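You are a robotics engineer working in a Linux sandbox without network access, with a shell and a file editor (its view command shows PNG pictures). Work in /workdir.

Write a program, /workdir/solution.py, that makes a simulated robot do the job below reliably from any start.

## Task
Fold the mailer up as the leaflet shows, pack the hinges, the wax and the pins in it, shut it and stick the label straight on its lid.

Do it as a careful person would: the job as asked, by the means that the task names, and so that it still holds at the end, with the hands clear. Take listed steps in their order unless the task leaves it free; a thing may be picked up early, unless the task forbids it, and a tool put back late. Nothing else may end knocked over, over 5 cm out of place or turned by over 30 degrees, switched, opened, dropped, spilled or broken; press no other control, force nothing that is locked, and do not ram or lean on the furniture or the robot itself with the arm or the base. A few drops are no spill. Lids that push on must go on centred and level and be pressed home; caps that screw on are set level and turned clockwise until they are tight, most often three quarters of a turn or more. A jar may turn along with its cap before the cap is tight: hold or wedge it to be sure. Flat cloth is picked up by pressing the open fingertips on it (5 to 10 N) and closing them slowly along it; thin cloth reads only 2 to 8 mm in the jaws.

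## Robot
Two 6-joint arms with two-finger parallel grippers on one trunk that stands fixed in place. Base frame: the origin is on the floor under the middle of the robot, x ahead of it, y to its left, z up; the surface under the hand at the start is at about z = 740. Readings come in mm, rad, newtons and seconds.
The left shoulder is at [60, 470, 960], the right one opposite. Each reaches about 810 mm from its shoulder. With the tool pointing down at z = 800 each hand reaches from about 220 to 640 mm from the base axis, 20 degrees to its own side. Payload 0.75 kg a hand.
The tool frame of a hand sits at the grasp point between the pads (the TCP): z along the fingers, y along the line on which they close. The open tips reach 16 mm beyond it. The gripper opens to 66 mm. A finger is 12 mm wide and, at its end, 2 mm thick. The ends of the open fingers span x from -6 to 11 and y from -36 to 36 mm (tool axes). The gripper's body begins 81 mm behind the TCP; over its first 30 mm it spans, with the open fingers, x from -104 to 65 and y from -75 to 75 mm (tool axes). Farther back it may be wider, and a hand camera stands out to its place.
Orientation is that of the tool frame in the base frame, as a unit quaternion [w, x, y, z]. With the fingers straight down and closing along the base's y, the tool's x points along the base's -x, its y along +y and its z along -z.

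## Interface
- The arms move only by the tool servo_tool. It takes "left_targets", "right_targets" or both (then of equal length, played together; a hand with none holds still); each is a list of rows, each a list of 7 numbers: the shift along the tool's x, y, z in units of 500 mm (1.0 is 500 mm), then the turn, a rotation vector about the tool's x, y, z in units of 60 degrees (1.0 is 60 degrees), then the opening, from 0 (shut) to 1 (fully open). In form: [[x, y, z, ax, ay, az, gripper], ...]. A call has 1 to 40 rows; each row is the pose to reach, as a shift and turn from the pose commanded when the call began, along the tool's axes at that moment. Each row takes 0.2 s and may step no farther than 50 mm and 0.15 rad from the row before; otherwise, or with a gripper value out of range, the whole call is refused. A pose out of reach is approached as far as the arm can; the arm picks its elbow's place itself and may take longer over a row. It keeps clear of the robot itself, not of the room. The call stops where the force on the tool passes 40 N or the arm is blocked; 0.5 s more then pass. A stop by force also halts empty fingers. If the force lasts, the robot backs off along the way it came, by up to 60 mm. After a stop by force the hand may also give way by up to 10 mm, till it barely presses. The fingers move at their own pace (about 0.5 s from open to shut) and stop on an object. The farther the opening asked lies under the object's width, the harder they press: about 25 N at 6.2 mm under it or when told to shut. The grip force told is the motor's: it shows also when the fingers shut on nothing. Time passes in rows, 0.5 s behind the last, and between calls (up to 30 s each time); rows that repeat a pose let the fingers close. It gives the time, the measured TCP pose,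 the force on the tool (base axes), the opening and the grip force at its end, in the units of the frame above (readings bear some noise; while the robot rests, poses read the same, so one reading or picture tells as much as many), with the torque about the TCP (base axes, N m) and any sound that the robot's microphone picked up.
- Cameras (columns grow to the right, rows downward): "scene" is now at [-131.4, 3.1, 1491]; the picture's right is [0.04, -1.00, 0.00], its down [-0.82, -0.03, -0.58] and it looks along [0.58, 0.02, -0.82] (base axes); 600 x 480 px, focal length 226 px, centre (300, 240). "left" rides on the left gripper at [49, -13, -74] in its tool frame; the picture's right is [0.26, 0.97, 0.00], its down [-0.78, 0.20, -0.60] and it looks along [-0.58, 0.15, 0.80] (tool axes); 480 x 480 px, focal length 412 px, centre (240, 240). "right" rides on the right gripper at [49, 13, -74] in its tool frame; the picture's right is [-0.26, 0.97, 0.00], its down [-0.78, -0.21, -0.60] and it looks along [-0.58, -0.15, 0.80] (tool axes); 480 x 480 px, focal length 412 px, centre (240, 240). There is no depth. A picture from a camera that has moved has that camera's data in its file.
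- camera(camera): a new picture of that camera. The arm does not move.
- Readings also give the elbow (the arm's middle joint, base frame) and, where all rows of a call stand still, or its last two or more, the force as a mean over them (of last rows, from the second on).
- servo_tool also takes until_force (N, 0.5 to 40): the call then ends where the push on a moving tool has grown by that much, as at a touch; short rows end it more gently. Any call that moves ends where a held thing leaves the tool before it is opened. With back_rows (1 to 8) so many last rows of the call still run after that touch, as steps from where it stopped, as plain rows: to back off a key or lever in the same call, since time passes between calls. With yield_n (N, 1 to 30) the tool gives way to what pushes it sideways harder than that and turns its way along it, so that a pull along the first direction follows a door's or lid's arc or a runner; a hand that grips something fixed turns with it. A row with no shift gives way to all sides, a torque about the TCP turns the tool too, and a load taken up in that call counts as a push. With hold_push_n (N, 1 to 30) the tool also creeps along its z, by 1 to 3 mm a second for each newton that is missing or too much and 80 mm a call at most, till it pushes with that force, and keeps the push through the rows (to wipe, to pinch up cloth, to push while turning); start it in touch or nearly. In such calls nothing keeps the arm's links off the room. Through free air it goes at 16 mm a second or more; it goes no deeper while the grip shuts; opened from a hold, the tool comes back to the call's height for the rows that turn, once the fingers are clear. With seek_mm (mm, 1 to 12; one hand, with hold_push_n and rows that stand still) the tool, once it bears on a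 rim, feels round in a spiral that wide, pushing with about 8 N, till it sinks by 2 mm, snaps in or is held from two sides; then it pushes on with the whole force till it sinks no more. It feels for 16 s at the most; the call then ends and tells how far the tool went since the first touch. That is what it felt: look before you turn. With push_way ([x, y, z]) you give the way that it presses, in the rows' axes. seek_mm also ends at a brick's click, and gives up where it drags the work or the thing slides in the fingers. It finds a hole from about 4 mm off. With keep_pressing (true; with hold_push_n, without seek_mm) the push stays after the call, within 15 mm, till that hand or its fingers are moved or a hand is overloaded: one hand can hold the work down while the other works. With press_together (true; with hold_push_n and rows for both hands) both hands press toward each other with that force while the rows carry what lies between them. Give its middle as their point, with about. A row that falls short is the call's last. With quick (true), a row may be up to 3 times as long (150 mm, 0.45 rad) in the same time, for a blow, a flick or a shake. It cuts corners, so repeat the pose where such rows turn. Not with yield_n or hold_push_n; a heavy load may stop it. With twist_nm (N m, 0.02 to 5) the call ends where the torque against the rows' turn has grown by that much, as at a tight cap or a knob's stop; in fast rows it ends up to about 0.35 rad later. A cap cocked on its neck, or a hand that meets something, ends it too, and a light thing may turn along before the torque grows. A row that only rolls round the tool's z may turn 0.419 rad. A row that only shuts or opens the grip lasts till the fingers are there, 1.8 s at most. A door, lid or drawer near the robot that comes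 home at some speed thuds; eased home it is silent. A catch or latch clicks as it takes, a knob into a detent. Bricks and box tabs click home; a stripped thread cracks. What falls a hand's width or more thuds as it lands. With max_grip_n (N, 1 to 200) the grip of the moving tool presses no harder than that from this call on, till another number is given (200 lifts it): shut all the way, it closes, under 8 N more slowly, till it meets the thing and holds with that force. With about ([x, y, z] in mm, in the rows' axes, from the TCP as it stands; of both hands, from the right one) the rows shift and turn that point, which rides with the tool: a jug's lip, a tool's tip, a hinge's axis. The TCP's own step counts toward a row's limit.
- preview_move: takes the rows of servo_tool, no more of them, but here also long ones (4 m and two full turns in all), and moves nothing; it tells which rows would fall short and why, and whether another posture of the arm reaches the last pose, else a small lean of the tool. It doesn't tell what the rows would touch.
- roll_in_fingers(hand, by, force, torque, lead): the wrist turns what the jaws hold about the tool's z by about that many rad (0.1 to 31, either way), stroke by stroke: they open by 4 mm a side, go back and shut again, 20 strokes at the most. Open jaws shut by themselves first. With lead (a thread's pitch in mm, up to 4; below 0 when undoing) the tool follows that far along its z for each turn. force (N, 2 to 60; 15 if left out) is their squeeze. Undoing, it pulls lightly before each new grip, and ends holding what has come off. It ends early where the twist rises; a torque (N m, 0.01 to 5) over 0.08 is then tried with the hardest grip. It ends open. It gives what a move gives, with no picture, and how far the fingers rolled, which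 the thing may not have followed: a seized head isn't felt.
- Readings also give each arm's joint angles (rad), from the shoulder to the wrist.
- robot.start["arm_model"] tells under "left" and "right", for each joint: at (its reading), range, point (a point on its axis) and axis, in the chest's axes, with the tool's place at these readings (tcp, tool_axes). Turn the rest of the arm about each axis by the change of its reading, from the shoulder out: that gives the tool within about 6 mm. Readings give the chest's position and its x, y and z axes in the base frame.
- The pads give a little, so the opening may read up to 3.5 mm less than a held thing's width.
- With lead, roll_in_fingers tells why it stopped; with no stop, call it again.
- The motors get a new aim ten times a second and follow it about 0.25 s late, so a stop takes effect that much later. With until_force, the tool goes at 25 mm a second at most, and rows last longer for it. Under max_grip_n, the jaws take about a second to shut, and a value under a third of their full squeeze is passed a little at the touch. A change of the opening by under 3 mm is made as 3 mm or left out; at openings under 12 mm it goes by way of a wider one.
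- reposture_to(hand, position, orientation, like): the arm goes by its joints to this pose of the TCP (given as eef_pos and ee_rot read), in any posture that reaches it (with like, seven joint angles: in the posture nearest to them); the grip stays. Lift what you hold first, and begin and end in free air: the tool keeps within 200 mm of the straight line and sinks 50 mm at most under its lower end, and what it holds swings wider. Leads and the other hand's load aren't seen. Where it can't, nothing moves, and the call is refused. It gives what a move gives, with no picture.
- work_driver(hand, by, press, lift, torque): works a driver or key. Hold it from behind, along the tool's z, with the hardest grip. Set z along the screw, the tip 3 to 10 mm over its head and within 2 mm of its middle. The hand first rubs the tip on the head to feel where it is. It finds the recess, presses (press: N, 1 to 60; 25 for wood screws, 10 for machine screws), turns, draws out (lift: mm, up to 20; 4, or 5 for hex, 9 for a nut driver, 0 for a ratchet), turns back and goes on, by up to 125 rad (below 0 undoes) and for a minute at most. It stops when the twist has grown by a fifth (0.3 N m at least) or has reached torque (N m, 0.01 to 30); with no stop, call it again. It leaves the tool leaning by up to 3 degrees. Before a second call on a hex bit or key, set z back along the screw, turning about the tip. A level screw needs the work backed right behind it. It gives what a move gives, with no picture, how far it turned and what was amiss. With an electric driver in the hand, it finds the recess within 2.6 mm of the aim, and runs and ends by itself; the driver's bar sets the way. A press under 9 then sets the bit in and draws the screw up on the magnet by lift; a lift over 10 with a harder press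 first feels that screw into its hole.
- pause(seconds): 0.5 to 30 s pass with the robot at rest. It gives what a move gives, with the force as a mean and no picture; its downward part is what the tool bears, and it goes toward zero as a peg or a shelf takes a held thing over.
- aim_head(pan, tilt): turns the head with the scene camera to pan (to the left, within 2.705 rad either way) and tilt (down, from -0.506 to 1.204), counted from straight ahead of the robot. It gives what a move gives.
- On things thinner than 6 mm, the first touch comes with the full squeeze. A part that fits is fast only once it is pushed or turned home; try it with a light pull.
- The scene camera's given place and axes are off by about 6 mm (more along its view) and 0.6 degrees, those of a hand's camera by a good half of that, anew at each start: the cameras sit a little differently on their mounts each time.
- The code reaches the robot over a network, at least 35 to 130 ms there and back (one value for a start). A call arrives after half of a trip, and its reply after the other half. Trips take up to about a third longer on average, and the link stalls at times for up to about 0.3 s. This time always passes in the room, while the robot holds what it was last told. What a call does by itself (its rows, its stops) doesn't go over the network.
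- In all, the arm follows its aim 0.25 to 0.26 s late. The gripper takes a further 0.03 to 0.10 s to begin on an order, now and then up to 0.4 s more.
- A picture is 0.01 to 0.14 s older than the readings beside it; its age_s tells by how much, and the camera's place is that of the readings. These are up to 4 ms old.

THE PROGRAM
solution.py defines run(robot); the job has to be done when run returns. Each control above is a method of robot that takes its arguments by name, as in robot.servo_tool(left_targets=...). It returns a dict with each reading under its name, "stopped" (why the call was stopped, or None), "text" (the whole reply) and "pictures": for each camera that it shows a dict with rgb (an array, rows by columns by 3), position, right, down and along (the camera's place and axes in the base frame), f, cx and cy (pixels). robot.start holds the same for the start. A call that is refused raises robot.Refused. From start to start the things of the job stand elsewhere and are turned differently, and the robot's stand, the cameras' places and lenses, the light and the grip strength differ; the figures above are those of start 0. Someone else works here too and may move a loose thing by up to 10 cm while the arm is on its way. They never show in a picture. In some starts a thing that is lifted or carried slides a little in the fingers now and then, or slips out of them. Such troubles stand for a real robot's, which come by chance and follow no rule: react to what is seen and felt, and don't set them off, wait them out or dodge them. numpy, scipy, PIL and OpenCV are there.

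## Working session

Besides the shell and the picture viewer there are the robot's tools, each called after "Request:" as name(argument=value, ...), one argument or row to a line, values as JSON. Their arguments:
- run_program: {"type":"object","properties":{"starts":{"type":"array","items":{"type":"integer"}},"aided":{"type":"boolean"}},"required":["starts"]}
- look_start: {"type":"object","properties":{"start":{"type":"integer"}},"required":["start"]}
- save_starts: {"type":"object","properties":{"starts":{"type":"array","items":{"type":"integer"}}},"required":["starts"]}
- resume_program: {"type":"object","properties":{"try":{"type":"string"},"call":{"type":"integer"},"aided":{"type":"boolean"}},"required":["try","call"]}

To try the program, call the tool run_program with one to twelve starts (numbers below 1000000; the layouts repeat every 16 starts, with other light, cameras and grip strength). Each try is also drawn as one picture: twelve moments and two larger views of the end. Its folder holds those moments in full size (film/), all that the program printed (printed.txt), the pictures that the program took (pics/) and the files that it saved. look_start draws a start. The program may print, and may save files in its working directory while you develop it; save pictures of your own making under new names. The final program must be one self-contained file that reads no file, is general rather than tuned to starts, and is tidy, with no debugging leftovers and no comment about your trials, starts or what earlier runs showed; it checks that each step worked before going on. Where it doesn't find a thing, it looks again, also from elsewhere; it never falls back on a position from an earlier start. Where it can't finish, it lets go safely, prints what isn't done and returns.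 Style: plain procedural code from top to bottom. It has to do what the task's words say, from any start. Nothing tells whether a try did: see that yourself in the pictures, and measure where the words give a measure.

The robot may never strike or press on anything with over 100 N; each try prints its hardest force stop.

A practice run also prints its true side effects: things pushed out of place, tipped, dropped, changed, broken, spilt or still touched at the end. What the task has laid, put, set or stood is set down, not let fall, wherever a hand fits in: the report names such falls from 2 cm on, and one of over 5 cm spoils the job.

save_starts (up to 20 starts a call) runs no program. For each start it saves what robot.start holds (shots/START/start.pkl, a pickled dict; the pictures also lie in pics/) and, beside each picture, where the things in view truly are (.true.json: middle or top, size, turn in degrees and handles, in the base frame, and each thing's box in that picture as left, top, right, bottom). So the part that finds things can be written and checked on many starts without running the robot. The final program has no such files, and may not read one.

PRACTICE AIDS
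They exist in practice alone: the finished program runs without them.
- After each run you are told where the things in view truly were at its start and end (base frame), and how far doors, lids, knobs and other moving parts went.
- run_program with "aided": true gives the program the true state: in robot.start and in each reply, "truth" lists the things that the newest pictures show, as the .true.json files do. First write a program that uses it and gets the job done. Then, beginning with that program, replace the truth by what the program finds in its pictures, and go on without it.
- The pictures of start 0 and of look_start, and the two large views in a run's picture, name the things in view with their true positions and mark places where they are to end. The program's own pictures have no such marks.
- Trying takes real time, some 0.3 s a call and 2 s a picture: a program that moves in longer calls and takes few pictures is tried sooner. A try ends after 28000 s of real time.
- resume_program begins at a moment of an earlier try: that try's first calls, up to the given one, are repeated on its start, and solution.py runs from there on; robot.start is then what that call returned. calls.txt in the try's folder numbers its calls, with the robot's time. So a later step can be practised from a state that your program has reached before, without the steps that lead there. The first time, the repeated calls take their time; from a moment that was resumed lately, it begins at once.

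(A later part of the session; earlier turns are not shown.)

```bash
cd /workdir; cat dev/p5_plan.py dev/p6_jobs.py dev/p7_look.py
```

```text
def lean(azimuth, elevation, roll, tilt=0.0):
    """The tool with its body toward an azimuth, at an elevation; roll 0 has the camera on top; tilt tips it toward the mailer's front."""
    back, e = rot_z(np.radians(azimuth))[:, 0], np.radians(elevation)
    return turn([1, 0, 0], tilt) @ frame(-np.cos(e) * back - np.sin(e) * UP, np.cos(e) * UP - np.sin(e) * back) @ rot_z(np.radians(roll))


def room(points, box=None):
    """Way points given in the mailer's frame (from the middle of its floor's card), as way points of the room."""
    M, origin = placed('floor', box)
    return [(origin + M @ p, M @ R, grip, M @ push, tool_point) for p, R, grip, push, tool_point in points]


def height_at(points, heights):
    column, row = np.moveaxis(np.round(cells(points)).astype(int), -1, 0)
    return heights[np.clip(row, 0, heights.shape[0] - 1), np.clip(column, 0, heights.shape[1] - 1)]


def strain(h, p, R, load=0.0, heights=True):
    """For runs of poses (along the last axis): how near they come to the arm's limits. Under 1 they are in easy reach and clear of things."""
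    q = ik(h, p, R) - S['cal'][h][:6]
    wrist = p - 200 * R[..., 2] - shoulder(h)
    over = [(np.hypot(wrist[..., 0], wrist[..., 1]) - 500) / (80 + 0.25 * np.minimum(wrist[..., 2] + 15, 0)), (np.linalg.norm(wrist, axis=-1) - 530) / 60,
            (q[..., 2] - 2.3) / 0.5, (np.abs(q[..., 3]) - 1.5) / 1.2, (q[..., 4] - 1.6) / 0.45, (0.8 - q[..., 4]) / 0.55, (np.abs(q[..., 5]) - 2.2) / 0.65]
    over.append(load * np.abs(np.cross(wrist, R[..., 2])[..., 2]) / np.hypot(wrist[..., 0], wrist[..., 1]) / 8)
    body = p[..., None, :] + np.vstack([BODY, TIP]) @ R.swapaxes(-1, -2)
    things = height_at(body, S['bulk'])
    things = things * (heights | (things > 40))
    hits = ((things > 0) & (body[..., 2] < TABLE + 1.1 * things + 6)) | ((body[..., 0] < 200) & (body[..., 2] < 858))
    worst = np.maximum(np.max(over, 0), 9 * hits.any(-1)).max(-1)
    return np.maximum(worst, 9 * (np.abs(np.diff(q, axis=-2)) > 2.5).any((-1, -2)))


def strain_at(h, points, places):
    """The strain of way points in the mailer's frame, with the mailer at each of the places (x, y, yaw)."""
    M, origin = rot_z(places[:, 2])[:, None], np.c_[places[:, :2], np.full(len(places), TABLE + 1.5)][:, None]
    p, R = np.array([point[0] for point in points]), np.array([point[1] for point in points])
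    return strain(h, origin + (M @ p[..., None])[..., 0], M @ R, np.array([20.0 * (point[3][2] < -15) for point in points]))


def here():
    return np.array([[S['box'][k] for k in ('x', 'y', 'yaw')]])


def other(h):
    return HANDS[h == 'left']


def best_ways(job, places):
    """A job lists, for the working hand and then for the helping one, the ways it could go. Gives, for each working hand, the strains of all ways."""
    barred, job = (other(job[-1]), job[:-1]) if job[-1] in HANDS else (None, job)
    wrists = [np.mean([p - 200 * R[:, 2] for way in ways for p, R, *_ in way], 0) for ways in job]
    apart = (rot_z(places[:, 2]) @ (wrists[0] - wrists[-1]))[:, 1]
    return {h: [np.array([strain_at(hand, way, places) for way in ways]) + 9 * ((apart * SIDE[h] < -90) | (h == barred)) for hand, ways in zip((h, other(h)), job)] for h in HANDS}


def job_strain(job, places):
    return np.min([np.max([part.min(0) for part in parts], 0) for parts in best_ways(job, places).values()], 0)


def choose(job):
    """The working hand and the easiest way for each hand, with the mailer where it is."""
    table = best_ways(job, here())
    h = min(HANDS, key=lambda hand: max(part.min() for part in table[hand]))
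    return [h] + [ways[part.argmin()] for ways, part in zip(job, table[h])]


GRID = np.stack(np.meshgrid(np.arange(245, 530, 15.0), np.arange(-105, 316, 15.0), np.radians(np.arange(-180, 180, 7.5)), indexing='ij'), -1)


def crowding(places):
    """For the mailer at each place: 0 where it is free, 1 where it would nudge a small box, more where it may not go."""
    points = rims(at_origin(S['box']))[0][::5]
    points = points @ rot_z(places[:, 2]).swapaxes(1, 2) + np.c_[places[:, :2], np.zeros(len(places))][:, None]
    things = height_at(points, S['heights'])
    things = np.where(points[..., 2] < TABLE + things + 8, things, 0).max(1)
    floor_edge = places[:, 0] - 98 * np.abs(np.cos(places[:, 2])) - 54 * np.abs(np.sin(places[:, 2]))
    return np.where((things > 40) | (points[..., 0] < np.where(points[..., 2] > TABLE + 60, 210, 140)).any(1) | (floor_edge < S['edge'] + 10), 100, things > 0)


def route(jobs, count):
    """A way over the table to a place where the first job, and if it can be the next ones too, can be done with ease."""
    places = GRID.reshape(-1, 3)
    toll = 1 + 12 * crowding(places).reshape(GRID.shape[:3])
    gap = GRID - here()[0]
    cost = np.where(np.hypot(np.hypot(gap[..., 0], gap[..., 1]) / 15, wrap(gap[..., 2]) / np.radians(7.5)) < 1.3, 0, np.inf)
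    steps = [step for step in np.ndindex(3, 3, 3) if step != (1, 1, 1)]
    for _ in range(60):
        padded = np.pad(np.pad(cost, ((1, 1), (1, 1), (0, 0)), constant_values=np.inf), ((0, 0), (0, 0), (1, 1)), 'wrap')
        options = [padded[i:, j:, k:][:cost.shape[0], :cost.shape[1], :cost.shape[2]] + toll * np.linalg.norm([i - 1, j - 1, k - 1]) for i, j, k in steps]
        cost = np.minimum(cost, np.min(options, 0))
    came = np.argmin(options, 0)
    open_places = np.flatnonzero((toll.ravel() < 100) & (cost.ravel() < 1000))
    first = np.max([job_strain(job, places[open_places]) for job in jobs[:count]], 0)
    open_places, first = open_places[first < 1], first[first < 1]
    if not len(first):
        raise Failed('there is no free place on the table for the next step')
    score, going = cost.ravel()[open_places] * 0.5 + 10 * (toll.ravel()[open_places] > 1) + 40 * first ** 2, np.ones(len(first), bool)
    for job in jobs[count:]:
        going &= job_strain(job, places[open_places]) < 0.8
        score -= 10 * going
    node, path = np.array(np.unravel_index(open_places[score.argmin()], cost.shape)), []
    while not path or cost[last] > 0:
        last = tuple(node)
        path.insert(0, GRID[last])
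        node = (node + steps[came[last]] - 1) % cost.shape


AZIMUTH = {'front': -90, 'tuck': 90, '-': 180, '+': 0}
ROLLS = (90, -90)


def pad(R, toward, width=66.0):
    """The tip of the finger that lies toward a direction."""
    return np.array([2.0, np.sign(R[:, 1] @ toward) * width / 2, 16.0])


def polar(radius, degrees, across=0.0):
    z = (radius + 1j * across) * np.exp(1j * np.radians(degrees))
    return np.array([z.real, z.imag])


def by_crease(panel, along):
    """A function that gives the point so far out and up from a crease that lies flat, in the mailer's frame."""
    _, point, way, _ = PANELS[panel]
    start = np.array([point[0] + along * abs(way[1]), point[1] + along * abs(way[0]), 0.0])
    return lambda out, up: start + out * np.array([*way, 0.0]) + up * UP


def pinch_ways(panel):
    """One fingertip on the card inside the crease, the other beyond the flap's edge; then the hand tips over."""
    azimuth, ways = AZIMUTH.get(panel, AZIMUTH.get(panel[-1])), []
    for along in {'front': (-70, -30, 30, 70), 'tuck': (-45, 0, 45)}.get(panel, (-5,)):
        foot = by_crease(panel, along)(PANELS[panel][3] - 62.5, 1.5)
        for roll in ROLLS:
            poses = [lean(azimuth, elevation, roll) for elevation in (87, 107, 125)]
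            ways.append([at(foot, R, pad(poses[0], -rot_z(np.radians(azimuth))[:, 0]), push=-20 * UP) for R in poses])
    return ways


def scoop(point, edge):
    """The fingertips come down beside a lifted edge and slip under it."""
    return [(point(out, up), np.zeros(3)) for out, up in ((edge + 14, 10), (edge + 4, 2.5), (edge - 8, 2.5))]


def behind(point, lengths, angles, force):
    """The place at the back of the last of a chain of panels, and a push square to that panel."""
    place = sum(polar(length, angle) for length, angle in zip(lengths, angles)) + polar(0, angles[-1], -3.5)
    return point(*place), point(*polar(0, angles[-1], force)) - point(0, 0)


def front_ways(u):
    point = by_crease('front', u)
    path = scoop(point, polar(55, S['box']['front'])[0]) + [behind(point, [r], [a], 5) for r, a in ((45, 25), (43, 45), (43, 70), (43, 95), (43, 120), (44, 137), (45, 148))]
    return [[at(p, lean(azimuth, 48, roll), grip=0, push=push) for p, push in path] for roll in ROLLS for azimuth in (-90, -110, -70)]


def back_ways():
    """One stroke raises wall and lid by the tuck flap; a second one goes in under the lid and folds the wall itself."""
    point = by_crease('back', 0)
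    first = scoop(point, 159.5 + polar(48.5, S['box']['tuck'])[0])
    first += [behind(point, (55, 104.5, reach), angles, 1) for reach, *angles in ((36, 5, 9, 34), (33, 13, 22, 51), (30, 29, 43, 76), (29, 49, 65, 98), (29, 69, 88, 122), (29, 88, 108, 142))]
    second = [(point(*place), np.zeros(3)) for place in (polar(188, 85), polar(192, 55), (160, 70), (125, 26), (60, 26))]
    second += [behind(point, [r], [a], force) for r, a, force in ((40, 60, 2), (44, 90, 5), (46, 110, 5), (46, 128, 6), (47, 140, 8), (47, 150, 9))]
    return [[at(p, lean(azimuth, e, roll), grip=0, push=push) for path, e in ((first, 47), (second, 38)) for p, push in path] for roll in ROLLS for azimuth in (90, 70, 110)]


def hold_ways(spots, width=0.0, height=1.5):
    """Fingertips on the card at (u, v), with the hand at an azimuth and elevation, in one of some rolls."""
    ways = []
    for u, v, azimuth, elevation, rolls in spots:
        for roll in rolls:
            R = lean(azimuth, elevation, roll)
            lowest = np.array([8.0 if R[2, 0] < -0.05 else -4.0 if R[2, 0] > 0.05 else 2.0, -2 * np.sign(np.round(R[2, 1], 1)), 16.0])
            ways.append([at([u, v, height], R, lowest, width / 66)])
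    return ways


def back_job():
    low, high = (hold_ways([(0, -38, azimuth, elevation, ROLLS) for azimuth in (-90, -75, -105)]) for elevation in (52, 72))
    return [back_ways(), [a + b for a, b in zip(low, high)]]


def front_job():
    return [front_ways(45), hold_ways([(-62, 21, 195, 65, [-90]), (-62, 16, 180, 74, [-90])])]


def ear_ways(ear):
    """The shut fingertips come in from the side behind an ear, and sweep it round over the floor."""
    sign, fore, now = 1 if ear[-1] == '+' else -1, 1 if ear.startswith('back') else -1, S['box'][ear]
    path = [(85, now - 12, 0), (39, now - 28, 0)] + [(37 - angle / 50, angle, 1.7) for angle in np.linspace(now + 5, 152, 7)]
    ways = []
    for roll in (90 * sign, 180, -90 * sign)[:3 if fore > 0 else 2]:
        ways.append([])
        for radius, angle, force in path:
            (out, inward), push = polar(radius, angle, -5), polar(0, angle, force)
            swing = np.interp(angle, (0, 152), (-10, 18))
            ways[-1].append(at([sign * (95 + out), fore * (54 - inward), 20], lean(90 - sign * (90 + fore * swing), 43, roll), grip=0, push=[sign * push[0], -fore * push[1], 0]))
    return ways


def side_holds(end):
    sign = 1 if end == '+' else -1
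    return hold_ways([(-sign * 40, v, 90 + sign * (90 + swing), 77, (0, -90 * sign)) for v, swing in ((-10, 0), (-5, 25))])


def ear_job(ear):
    return [ear_ways(ear), side_holds(ear[-1])]


def square_ways():
    """The open fingertips on the top edges of the two ears of one end."""
    return [[at([95 * sign, 0, 50], lean(azimuth, elevation, roll), grip=1)] for sign in (-1, 1) for azimuth, elevation in ((0, 90), (0, 76), (180, 76)) for roll in (0, 180)]


def roll_ways(end):
    """The shut fingertips lift the side and roll it over the ears, till the finger's sloping face lies across its ridge."""
    point, top, inner = by_crease('outer' + end, 24), S['box']['top' + end], S['box']['inner' + end]
    # Angles of outer wall, top and inner wall; the fingertip's reach up the inner wall and its push; the hand's elevation.
    stages = [(5, top + 5, inner + 10, 42, 1, 48), (14, top + 12, inner + 19, 38, 1, 48), (32, top + 12, inner + 20, 31, 1, 46), (56, top + 8, inner + 14, 24, 1, 42),
              (75, 8, 28, 18, 1.5, 38), (88, 12, 34, 15, 2, 35), (90, 25, 45, 15, 4, 32), (90, 42, 52, 15, 6, 30)]
    path = [(*place, 48) for place in scoop(point, 62 + polar(52, top + inner)[0])]
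    path += [(*behind(point, (55, 7, stage[3]), np.cumsum(stage[:3]), stage[4]), stage[5]) for stage in stages]
    path.append((point(-20, 58), point(-4, -13) - point(0, 0), 30))
    return [[at(p, lean(AZIMUTH[end], elevation, roll), grip=0, push=push) for p, push, elevation in path] for roll in ROLLS]


def squeeze_ways(end):
    """The helping hand first holds the floor. Then its lower finger pushes the inner wall down, and the upper one hooks over the ridge."""
    sign, point = 1 if end == '+' else -1, by_crease('outer' + end, -24)
    # The lower fingertip's place, the opening, and the push outward and upward.
    stages = [((-75, 72), 0, (0, 0)), ((-85, 60), 66, (0, 0)), ((-48, 58), 66, (0, 0)), ((-46, 40), 66, (0, -0.5)), ((-37, 27), 66, (1.5, -1.5)),
              ((-28, 22), 42, (1, -3)), ((-8.5, 21), 28, (0, -5))]
    R = lean(90 + sign * 90, 54, -90 * sign)
    path = [at(point(*place), R, pad(R, -UP, width), width / 66, point(*push) - point(0, 0)) for place, width, push in stages]
    return [hold_ways([(-sign * 32, -14, 90 + sign * 90, 74, [-90 * sign])])[0] + path]


def roll_job(end):
    return [roll_ways(end), squeeze_ways(end)]


def on_card(panel, u, v, w=0.0, **angles):
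    """A point of a panel in the mailer's frame, and the panel's axes, with some panels at other angles than now."""
    M, p = placed(panel, dict(at_origin(S['box']), **angles))
    return p + M @ [u, v, w] - UP * (TABLE + 1.5), M


def wing_ways(end):
    """The jaws take a wing by its upper corner and turn it about its crease. Then they go round wing and lid and squeeze the fold shut."""
    sign, wing, box, ways = 1 if end == '+' else -1, 'wing' + end, S['box'], []
    # The front fingertip out from the crease, up the blank and off the lid; the opening.
    squeeze = [(40, 234, 31, 50), (36, 178, 31, 50), (16, 178, 29, 42), (0, 178, 28, 32), (-11, 178, 26, 29), (-19, 178, 22, 24), (-24, 178, 16, 16)]
    for first_pitch in (0, 25):
        for finger in (1, -1):
            ways.append([])
            for t in np.linspace(0, 1, 7):
                p, M = on_card(wing, sign * 120, 178, lid=box['lid'] + t * (-38 - box['lid']), **{wing: box[wing] + t * (120 - box[wing])})
                pitch = np.radians(first_pitch + t * (24 - first_pitch))
                z = -M @ [sign * np.sin(pitch), np.cos(pitch), 0]
                ways[-1].append(at(p, frame(z, np.cross(finger * M[:, 2], z)), grip=0))
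            for out, v, w, width in squeeze:
                p, M = on_card('lid', sign * (87 + out), v, w, lid=-38)
                R = frame(-M[:, 1], np.cross(finger * M[:, 2], -M[:, 1]))
                ways[-1].append(at(p, R, pad(R, M[:, 2], width), width / 66))
    return ways


def wing_job(end):
    return [wing_ways(end), hold_ways([(0, -12, -90, 60, [0]), (0, -10, -75, 64, [0]), (0, -10, -105, 64, [0])], 66, 27)]


def tuck_job():
    """The jaws take the tuck flap by its edge and turn it about its crease; then they carry the lid forward."""
    box, ways = S['box'], []
    stages = np.vstack([np.linspace((box['lid'], box['tuck']), (-38, 108), 7), np.linspace((-25, 95), (22, 52), 5)])
    for u, pitch in ((0, 0), (-25, -30), (25, 30)):
        for finger in (1, -1):
            ways.append([])
            for lid, tuck in stages:
                p, M = on_card('tuck', u, 242, lid=lid, tuck=tuck)
                z = -M @ [np.sin(np.radians(pitch)), np.cos(np.radians(pitch)), 0]
                ways[-1].append(at(p, frame(z, np.cross(finger * M[:, 2], z)), grip=0, push=-2 * UP))
    return [ways]


def cradle_ways():
    """One open finger stands behind the back wall; the hand rocks about it, so that the other finger brings the lid down."""
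    heel, ways = np.array([0.0, 56.5, 43.0]), []
    for finger in (1, -1):
        for tilt in (0, -20, 20, -35, 35):
            ways.append([])
            for lid in (53, 60, 66, 72, 81, 90):
                line = on_card('lid', 0, 109, -2, lid=lid)[0] + np.arange(40, 70, 0.5)[:, None] * on_card('lid', 0, 0, lid=lid)[1][:, 1] - heel
                across = unit(line[np.abs(np.linalg.norm(line, axis=1) - 66).argmin()])
                z = turn(across, tilt) @ np.cross([1, 0, 0], across)
                R = frame(z, np.cross(finger * across, z))
                ways[-1].append(at(heel, R, np.array([2 - 5 * np.sign(np.round(R[2, 0], 1)), -33.0 * finger, 16]), 1))
    return ways


def shut_job(lid=5, tuck=62):
    """The shut fingertips bear the lid down by its tuck flap. Once the other hand has the lid, they push the flap under it and behind the front wall."""
    lid = min(lid, 50)
    # Angles of lid and flap, the fingertips' place on the flap and off it, and the hand's elevation.
    stages = [(lid, tuck, 228, -24, 66 - lid / 3)] + [(a, tuck + (a - lid) / 8, 228, -3, 66 - a / 3) for a in np.linspace(lid, 50, 4)]
    stages += [(53, tuck, 244, -9, 44), (53, max(tuck, 85), 244, -2.5, 38)] + [(a, b, v, -2.5, 36) for a, b, v in ((53, 100, 244), (53, 115, 244), (60, 114, 243), (66, 112, 240), (71, 108, 238))]
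    return [[[at(on_card('tuck', 0, v, w, lid=a, tuck=b)[0], lean(azimuth, elevation, roll), grip=0) for a, b, v, w, elevation in stages]
             for azimuth in (-90, -65, -115) for roll in (0, 90, -90, 180)], cradle_ways()]


def lid_press_ways():
    path = [(on_card('lid', 0, 198, w, lid=lid)[0], -force * UP) for lid, w, force in ((66, -25, 0), (70, -2, 1), (80, -2, 4), (90, -2, 8))]
    return [[at(p, lean(azimuth, elevation, roll), grip=0, push=push) for p, push in path] for azimuth in (-90, -45, -135) for elevation in (75, 55) for roll in (0, 90, -90)]


def turning_holds(sense):
    """One fingertip pins the card; the other stands on the table behind an edge and pushes it round."""
    box, ways = S['box'], []
    holds = [((125, -39), (190, -59))] + [((-128, -18), (-152, -79))] * (abs(box['front']) < 45)
    holds += [((-125, 39), (-190, 59)), ((68, 168), (92, 230)), ((-57, 181), (-119, 206))] * (box['back'] < 20)
    for pin, pusher in holds:
        pin, pusher = np.array([pin[0] * sense, pin[1], 1.5]), np.array([pusher[0] * sense, pusher[1], -1.5])
        across = unit(pusher - pin)
        for finger in (-1, 1):
            for tilt in (0, -22, 22):
                R = turn(across, tilt) @ frame(-UP + across * across[2], np.cross(finger * across, -UP))
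                ways.append([at(pin, R, np.array([2 - 6 * np.sign(np.round(R[2, 0], 1)), -34.0 * finger, 16]), 1)])
    return ways


def wall_grips():
    """The jaws round the top of the standing front wall."""
    turns = [(u, turn([0, 1, 0], pitch) @ lean(0, 90, roll)) for u in (-32, 32) for pitch in (0, -25, 25) for roll in (0, 180)]
    return [[at(spot('front', u, -90, box=at_origin(S['box'])) - UP * (TABLE + 1.5), turn([1, 0, 0], 90 - S['box']['front']) @ R, grip=0)] for u, R in turns]
def viewpoints(h, targets, distances, lowest):
    """Reachable poses of a hand, clear of everything, from which its camera looks at one of the targets; with their joint angles."""
    draw, (offset, axes) = S['dice'].uniform, S['mount'][h]
    R = np.array([lean(draw(-180, 180), draw(48, 90), draw(-180, 180)) for _ in range(1500)])
    along = R @ axes[:, 2]
    p = np.array(targets)[S['dice'].integers(len(targets), size=len(R))] - along * draw(*distances, (len(R), 1)) - R @ offset
    body = p[:, None] + np.vstack([BODY, TIP]) @ R.swapaxes(1, 2)
    clear = cKDTree(rims(S['box'])[0]).query(body)[0].min(1) > 70
    good = clear & (along[:, 2] < -np.sin(np.radians(lowest))) & (strain(h, p[:, None], R[:, None]) < 0.75) & (body[..., 2].min(1) > TABLE + 95) & (p[:, 1] * SIDE[h] > -170)
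    return p[good], R[good], ik(h, p[good], R[good])


def look_from(h, p, R):
    travel(h, at(p, R, np.zeros(3), 1), height=None)
    return look(h)


def calibrate(h, count):
    """Looks at the flat blank from many postures, and learns from that where the hand and its camera really are."""
    p, R, q = viewpoints(h, [spot('floor', u, v) for u in (-60, 0, 60) for v in (-20, 50, 120)], (230, 300), 48)
    if len(p) < count:
        raise Failed('the %s hand cannot get a good look at the mailer' % h)
    weighted, chosen = q * [2, 2, 2, 1.2, 1.5, 0.6], [int(np.argmin(R[:, 2] @ S['mount'][h][1][:, 2]))]
    while len(chosen) < count:
        chosen.append(int(np.linalg.norm(weighted[:, None] - weighted[chosen], axis=-1).min(1).argmax()))
    k, known = chosen[0], sum(fit['name'] == h for place in S['places'] for fit in place['fits'])
    while chosen:
        k = min(chosen, key=lambda i: np.abs(q[i] - q[k]).max())
        chosen.remove(k)
        view = look_from(h, p[k], R[k])
        box = S['box'] if known > 2 else dict(S['box'], **dict(zip(('x', 'y', 'yaw'), spot_mailer(view, S['box']['yaw'] + np.radians(np.arange(-12, 13, 3)))[1:])))
        fit = fit_view(view, box, (25, 15, 8, 4, 3, 3))
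        print(h, 'view', fit and (fit['good'], round(fit['share'], 2)))
        if fit and fit['good'] > 60 and fit['share'] > 0.5:
            S['places'][-1]['fits'].append(fit)
            known += 1
            if known in (1, 2, 4, 7) or not chosen:
                adjust(True)
    print('cal', adjust(True), np.degrees(S['cal'][h][:6]), S['cal'][h][6:9], S['cal'][h][12:15])


def locate(h=None):
    """Finds the mailer anew: roughly in the scene camera, then closely by a hand's camera from two sides."""
    box = S['box']
    h = h or HANDS[int(box['y'] < 0)]
    park(other(h))
    p, R, q = viewpoints(h, [spot('floor', 0, -10)], (270, 380), 58)
    new_place()
    cost = np.abs(q - S['aim'][h]).max(1)
    for _ in range(4):
        k = cost.argmin()
        cost += 4 * np.exp(-(np.linalg.norm(p - p[k], axis=1) / 90) ** 2)
        view = look_from(h, p[k], R[k])
        if not S['places'][-1]['fits']:
            score, box['x'], box['y'], box['yaw'] = spot_mailer(view, box['yaw'] + np.radians(np.arange(-24, 25, 3)))
        sync()
        fit = fit_view(view, box, (14, 8, 4, 3, 3))
        if fit and fit['good'] > 50 and fit['share'] > 0.4:
            S['places'][-1]['fits'].append(fit)
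            rms = adjust(False)
            b = true_box(); print('seen', np.array([box['x'] - b['x'], box['y'] - b['y'], np.degrees(wrap(box['yaw'] - b['yaw']))]), fit['good'], round(fit['share'], 2), round(rms, 2))
            if len(S['places'][-1]['fits']) == 2:
                return
    raise Failed('the mailer cannot be seen well enough')
```

```bash
cd /workdir; cat dev/p8_fold.py dev/p9_pack.py
```

```text
def with_push(point, push):
    return (*point[:3], np.asarray(push, float), point[4])


def with_grip(point, width):
    return (*point[:2], width / 66, *point[3:])


def shifted(point, shift):
    return (point[0] + shift, *point[1:])


def backed(point, distance):
    return shifted(point, -distance * point[1][:, 2])


def press_on(h, point, force=12):
    travel(h, shifted(point, 60 * UP), shifted(point, 10 * UP))
    settle(h)
    move(h, point, with_push(point, -force * UP), step=5)


def lift_off(h, height=90):
    """Takes the push off where the hand has got to, and lifts it."""
    p, R = true_fk(h, joints(h))
    move(h, at(p + 4 * UP, R, np.zeros(3)), at(p + height * UP, R, np.zeros(3)), step=20)


def slide(path):
    """Slides the mailer along the path, as far as one hold of one hand will take it."""
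    path, standing = np.vstack([here(), path[1:]]), S['box']['front'] > 60
    spins = np.sign(np.round(wrap(np.diff(path[:, 2], prepend=path[0, 2])) / 0.2))
    holds = [(0, wall_grips())] if standing else [(0, hold_ways([(u, -8, -90, 80, (0, 180)) for u in (-28, 0, 28)], 66)), (1, turning_holds(1)), (-1, turning_holds(-1))]
    best = (0,)
    for sense, ways in holds:
        count = np.argmax(np.r_[(spins != 0) & (spins != sense) & (not standing), True])
        for h in HANDS:
            for way in ways:
                points = [room(way, dict(S['box'], x=x, y=y, yaw=yaw))[0] for x, y, yaw in path[:count]]
                p, R = np.array([point[0] for point in points]), np.array([point[1] for point in points])
                strains = [strain(h, p[:n + 1], R[:n + 1]) for n in range(count)]
                n = sum(s < 0.97 for s in strains)
                best = max(best, (n, -abs(sense) - strains[n - 1], h, points[:n]), key=lambda option: option[:2])
    if best[0] < 2:
        raise Failed('no hand can slide the mailer on')
    n, _, h, points = best
    park(other(h))
    if standing:
        travel(h, with_grip(backed(points[0], 45), 36), with_grip(points[0], 36))
        settle(h)
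        jaws(h, 0, 15)
        move(h, *points[1:], step=12)
        settle(h)
        jaws(h, 36)
    else:
        press_on(h, points[0], 16)
        pulls = [b[0] - a[0] for a, b in zip(points, points[1:])]
        move(h, *[with_push(point, 8 * pull / max(np.linalg.norm(pull), 8) - 16 * UP) for point, pull in zip(points[1:], pulls)], step=9)
    brief(h, 'slid %d/%d' % (n, len(path)))
    lift_off(h)
    S['box'].update(zip(('x', 'y', 'yaw'), path[n - 1]))
    locate(h)
    return n == len(path)


def bring(jobs, count=1):
    """Sees to it that the mailer lies where the first of the jobs can be done."""
    there = True
    for _ in range(10):
        if max(job_strain(job, here())[0] for job in jobs[:count]) < (0.93 if there else 0.6):
            return choose(jobs[0])
        for h in HANDS:
            park(h)
        map_things(look('scene'))
        path = route(jobs, count)
        print('route', len(path), path[-1] * [1, 1, 57.3])
        there = len(path) < 2 or slide(path)
    raise Failed('the mailer could not be brought to a place for the next step')


def pinch_up(h, way):
    """Pinches a flat flap's edge against the card, and tips the hand so that the edge lifts and stays a little raised."""
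    (p, R0, _, _, tip), _, (_, R1, _, _, _) = room(way)
    foot, spin, sag = p + R0 @ tip, logm(R0.T @ R1) / 38, S['sag'][h]

    def tipped(degrees, width, grip, force=20):
        return at(foot, R0 @ expm(spin * degrees), tip * [1, width / 66, 1], grip / 66, -force * UP)

    park(other(h))
    travel(h, shifted(tipped(0, 66, 66, 0), 8 * UP))
    settle(h)
    move(h, tipped(0, 66, 66, 0), tipped(0, 66, 66), step=4, max_grip_n=10)
    S['sag'][h] = sag + (joints(h) - S['aim'][h]) * [0, 0, 0, 1, 0, 0]
    for _ in range(4):
        move(h, tipped(0, 63, 53))
        if S['reply'][h + '_gripper_force'] > 7:
            break
    w = S['reply'][h + '_gripper_width'] + 1.5
    move(h, *[tipped(a, w, w - 8) for a in (1, 2, 3, 4, 6, 9, 13, 17)], tipped(23, w - 1, w - 8), tipped(38, w - 2, w - 8, 16))
    held = S['reply'][h + '_gripper_force'] > 2.5
    wait(6 if held else 0.5)
    brief(h, 'pinch')
    move(h, tipped(38, w - 2, w + 2, 6))
    S['sag'][h] = sag
    lift_off(h, 60)
    return held


def stroke(h, points, most=0, show=0):
    """Follows the way points, and pushes harder, up to a force, till the last one is reached."""
    move(h, *points[:len(points) - show], step=9) if show < len(points) else None
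    for k, p in enumerate(points[max(len(points) - show, 0):]):
        move(h, p, step=9); truth(); brief(h, k, p[4])
    p, R, _, push, tip = points[-1]
    force = np.linalg.norm(push)
    while force < most:
        short = unit(push) @ (p + R @ tip - where(h, tip))
        if short < 1:
            break
        give = np.sum((unit(push) @ jacobian(h, S['aim'][h], tip)[:3]) ** 2 / STIFFNESS) / 1000
        force = min(force + max(1.3 * short / give, most / 10), most)
        move(h, with_push(points[-1], unit(push) * force))
    truth(); brief(h, 'end %.1f N' % force, tip)


def firmly(goals, most=14, tries=4):
    """Takes hands to their way points against a springy load: what a hand falls short, it makes up by pushing, up to a force."""
    pushes = {h: S['push'][h] for h in goals}
    for _ in range(tries):
        together({h: [with_push(goals[h], pushes[h])] for h in goals}, step=5)
        worst = 0
        for h, (p, R, _, _, tip) in goals.items():
            short, J = p + R @ tip - where(h, tip), jacobian(h, S['aim'][h], tip)[:3]
            push = pushes[h] + 800 * np.linalg.solve(J / STIFFNESS @ J.T, short)
            pushes[h], worst = push * min(1, most / np.linalg.norm(push)), max(worst, np.linalg.norm(short))
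        if worst < 2.5:
            break


def take_up(jobs):
    """Brings the mailer to its place. The other hand holds the floor down, and the working hand goes to the beginning of its way."""
    h, way, holder = bring(jobs)
    points, holder = room(way), room(holder)
    park(h)
    press_on(other(h), holder[0])
    travel(h, shifted(points[0], 15 * UP), points[0])
    settle(h)
    return h, points, holder


def draw_back(h, *points):
    move(h, *[with_push(point, (0, 0, 0)) for point in points], step=15)
    park(h)
    lift_off(other(h))
    truth(); print(state())


def fold_back():
    """Folds the back wall well past upright, since card springs back; the holding hand meanwhile bends the lid out of the way."""
    h, points, holder = take_up([back_job(), front_job()])
    stroke(h, points[1:9])
    wait(6)
    stroke(h, points[9:], 18)
    move(other(h), with_push(holder[1], -12 * UP), step=8)
    truth(); brief(other(h), 'tipped')
    wait(8)
    draw_back(h, points[16], points[13], points[12])


def fold_front():
    h, points, _ = take_up([front_job()])
    stroke(h, points[1:], 18)
    wait(8)
    draw_back(h, points[7], points[5])


def fold_ear(ear):
    h, points, _ = take_up([ear_job(ear), ear_job('front ear' + ear[-1])])
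    stroke(h, points[1:], 6)
    wait(8)
    draw_back(h, points[6], points[5], points[3])


def square_up():
    """Draws the ears of one end together, which sets the front and back walls upright."""
    h, way = bring([[square_ways()]])
    park(other(h))
    press_on(h, room(way)[0], 10)
    jaws(h, 36, 10)
    lift_off(h)
    truth(); print('squared', state())


def roll_side(end):
    """One hand rolls the side over and pins it by its ridge; the other squeezes the inner wall upright; then the ridge is pressed till the tabs click."""
    h, points, helper = take_up([roll_job(end)])
    g, ridge, inward, clicks = other(h), points[-1], -crease('outer' + end)[1], S['clicks']
    stroke(h, points[1:])
    lift_off(g, 15)
    move(g, *helper[1:4], max_grip_n=15)
    settle(g)
    stroke(g, helper[4:7])
    move(h, with_push(shifted(ridge, 14 * UP), (0, 0, 0)), step=5)
    move(g, with_grip(helper[7], 18), step=5, max_grip_n=30)
    truth(); brief(g, 'shut', helper[7][4])
    jaws(g, 0, 30)
    truth(); brief(g, 'shut', helper[7][4])
    jaws(g, 15, 6)
    truth(); brief(g, 'eased', helper[7][4])
    move(h, with_push(ridge, (0, 0, 0)), step=3)
    for force in range(8, 27, 2):
        move(h, with_push(ridge, inward - force * UP), step=5)
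        truth(); brief(h, 'press %d' % force)
        if S['clicks'] >= clicks + 2 or S['reply'][h + '_force'][2] > 31:
            break
    jaws(g, 50)
    truth(); brief(g, 'open')
    lift_off(g, 60)
    lift_off(h, 40)
    park(g)
    park(h)
    truth(); print(state())
    return S['clicks'] > clicks


def turn_flap(h, points):
    """Takes a flap of the lid in the jaws, turns it through the way points and holds it there for a while."""
    travel(h, with_push(with_grip(backed(points[0], 50), 48), 0 * UP), with_push(with_grip(points[0], 48), 0 * UP))
    settle(h)
    jaws(h, 0, 20)
    stroke(h, points[1:])
    wait(3)


def fold_wing(end):
    h, way, holder = bring([wing_job(end), wing_job('+'), tuck_job(), shut_job()])
    points = room(way)
    park(h)
    press_on(other(h), room(holder)[0])
    turn_flap(h, points[:7])
    move(h, points[5], points[4], step=12)
    jaws(h, 24)
    move(h, with_grip(backed(points[4], 55), 24), with_grip(points[7], 24), points[7], points[8], step=15)
    settle(h)
    truth(); brief(h, 'ready', points[8][4])
    stroke(h, points[9:])
    wait(5)
    stroke(h, points[12:8:-1], show=4)
    draw_back(h, points[8], points[7])


def fold_tuck():
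    h, way = bring([tuck_job(), shut_job()], 2)
    points = room(way)
    park(other(h))
    turn_flap(h, points[:7])
    stroke(h, points[7:])
    move(h, with_push(points[-1], 0 * UP))
    jaws(h, 30)
    move(h, with_push(with_grip(backed(points[-1], 55), 30), 0 * UP))
    truth(); print(state())
ITEMS = {'hinges': (88, 44, 26), 'wax': (85, 36, 20), 'pins': (60, 40, 24)}


def grasps(name, place):
    """Ways to take a small box by its long sides, each with a price for being awkward."""
    x, y, yaw = place
    ways = []
    for half in (0, 180):
        for pitch in (0, -15, 15, -30, 30):
            for tilt in (0, -12, 12):
                R = rot_z(yaw + np.radians(half)) @ turn([1, 0, 0], tilt) @ turn([0, 1, 0], pitch) @ DOWN
                ways.append((at([x, y, TABLE + ITEMS[name][2] - 15 + abs(tilt) / 3], R, TIP, 1), abs(pitch) / 100 + abs(tilt) / 20))
    return ways


def easiest(h, ways):
    """Of way points with prices, the one that is cheapest once its strain is counted in."""
    strains = strain(h, np.array([[w[0], w[0] + 60 * UP] for w, _ in ways]), np.array([[w[1], w[1]] for w, _ in ways]), heights=False)
    k = np.argmin(np.where(strains < 1, np.maximum(strains, 0.3) + [price for _, price in ways], 99))
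    if strains[k] >= 1:
        raise Failed('a place is out of reach')
    return ways[k][0]


def pick(h, name):
    place = find_item(name)
    grasp = easiest(h, grasps(name, place))
    travel(h, shifted(grasp, 40 * UP))
    settle(h)
    move(h, grasp, step=10)
    settle(h)
    jaws(h, 0, 12)
    brief(h, 'picked ' + name)
    return rot_z(-place[2]) @ grasp[1], grasp[0][2] + (grasp[1] @ TIP)[2]


def set_aside(h, name, free):
    R, z = pick(h, name)
    spots = np.c_[MAP_X[free], MAP_Y[free]]
    x, y = spots[np.argmax(np.minimum(spots[:, 1], 660) - 0.4 * np.abs(spots[:, 0] - 400))]
    target = easiest(h, [(at([x, y, z], rot_z(np.radians(yaw)) @ R, TIP), abs(np.sin(np.radians(yaw)))) for yaw in range(0, 360, 15)])
    travel(h, shifted(target, 12 * UP), height=45)
    settle(h)
    move(h, target, step=5)
    jaws(h, 66)
    move(h, shifted(target, 70 * UP))
    print('put', x, y)
    return free & (np.hypot((MAP_X - x) / 125, (MAP_Y - y) / 85) > 1)


def clear_table():
    """Sets the three small boxes down at the left, so that the blank has room to turn."""
    h = 'left'
    table, _ = table_and_card(look('scene'))
    reach = np.hypot(MAP_X - 60, MAP_Y - 470)
    free = (cv2.erode(cv2.morphologyEx(table.astype(np.uint8), cv2.MORPH_CLOSE, disk(2)), disk(14)) > 0) & (reach > 270) & (reach < 520)
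    for name in sorted(ITEMS, key=lambda name: -find_item(name)[1]):
        if find_item(name)[1] < 540:
            free = set_aside(h, name, free)
    park(h)


SLOTS = {'wax': 0, 'hinges': -45, 'pins': 46}


def slot_ways(name):
    """A small box in the jaws, set down across the mailer's floor."""
    return [[at([SLOTS[name], 3, ITEMS[name][2] - 9.5], lean(-90, elevation, roll), grip=0)] for elevation, roll in ((90, 0), (80, 0), (70, 0), (70, 180))]


def pack_job():
    return [[sum(ways, []) for ways in zip(*map(slot_ways, SLOTS))], 'left']


def pack(h, name):
    x, y, yaw = find_item(name)
    options = []
    for way in slot_ways(name):
        for half in (-90, 90):
            grasp, target = at([x, y, TABLE + ITEMS[name][2] - 11], rot_z(yaw + np.radians(half)) @ way[0][1], grip=1), room(way)[0]
            options.append((max(strain(h, np.array([p, p + 80 * UP]), np.array([R, R]), heights=False) for p, R, *_ in (grasp, target)), grasp, target))
    worst, grasp, target = min(options, key=lambda option: option[0])
    travel(h, shifted(grasp, 40 * UP))
    settle(h)
    move(h, grasp, step=10)
    settle(h)
    jaws(h, 0, 12)
    brief(h, 'picked %s %.2f' % (name, worst))
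    travel(h, shifted(target, 68 * UP), height=225)
    settle(h)
    move(h, shifted(target, 30 * UP), step=10)
    settle(h)
    move(h, target, step=6)
    truth(); brief(h, 'down')
    width = ITEMS[name][1] + 4
    jaws(h, width)
    move(h, with_grip(shifted(target, 70 * UP), width), step=10)
    truth(h); t = S['T'][name]; b = true_box(); print(name, rot_z(-b['yaw']) @ (np.array(t['centre']) - [b['x'], b['y'], TABLE]), t['yaw'] - np.degrees(b['yaw']), state())


def tuck_in():
    h, way, cradle = bring([shut_job(S['box']['lid'], S['box']['tuck'])])
    g, points, cradle = other(h), room(way), room(cradle)
    park(h)
    travel(g, backed(cradle[0], 110))
    travel(h, points[0])
    settle(h)
    stroke(h, points[1:5], show=2)
    move(g, backed(cradle[0], 12), step=12)
    settle(g)
    move(g, cradle[0], step=4)
    truth(); brief(g, 'cradle', cradle[0][4])
    move(h, points[5], step=6)
    for k, (point, rest) in enumerate(zip(points[6:], cradle[:1] * 2 + cradle)):
        firmly({h: point, g: rest}, tries=4 if k == 2 else 2)
        truth(); brief(h, k); brief(g, k, rest[4]); print(placed('floor')[0].T @ S['push'][h], placed('floor')[0].T @ S['push'][g])
    together({h: [with_push(backed(points[-1], 40), 0 * UP)], g: [with_push(cradle[3], S['push'][g] * UP)]})
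    for rest in cradle[4:]:
        firmly({g: rest}, tries=2)
        truth(); brief(g, 'down', rest[4])
    move(g, backed(cradle[-1], 30))
    park(g)
    park(h)
    truth(); print(state())


def press_lid():
    h, way = choose([lid_press_ways()])
    points = room(way)
    park(other(h))
    travel(h, points[0])
    settle(h)
    stroke(h, points[1:], 20, show=3)
    lift_off(h)
    park(h)
    truth(); print(state())
```

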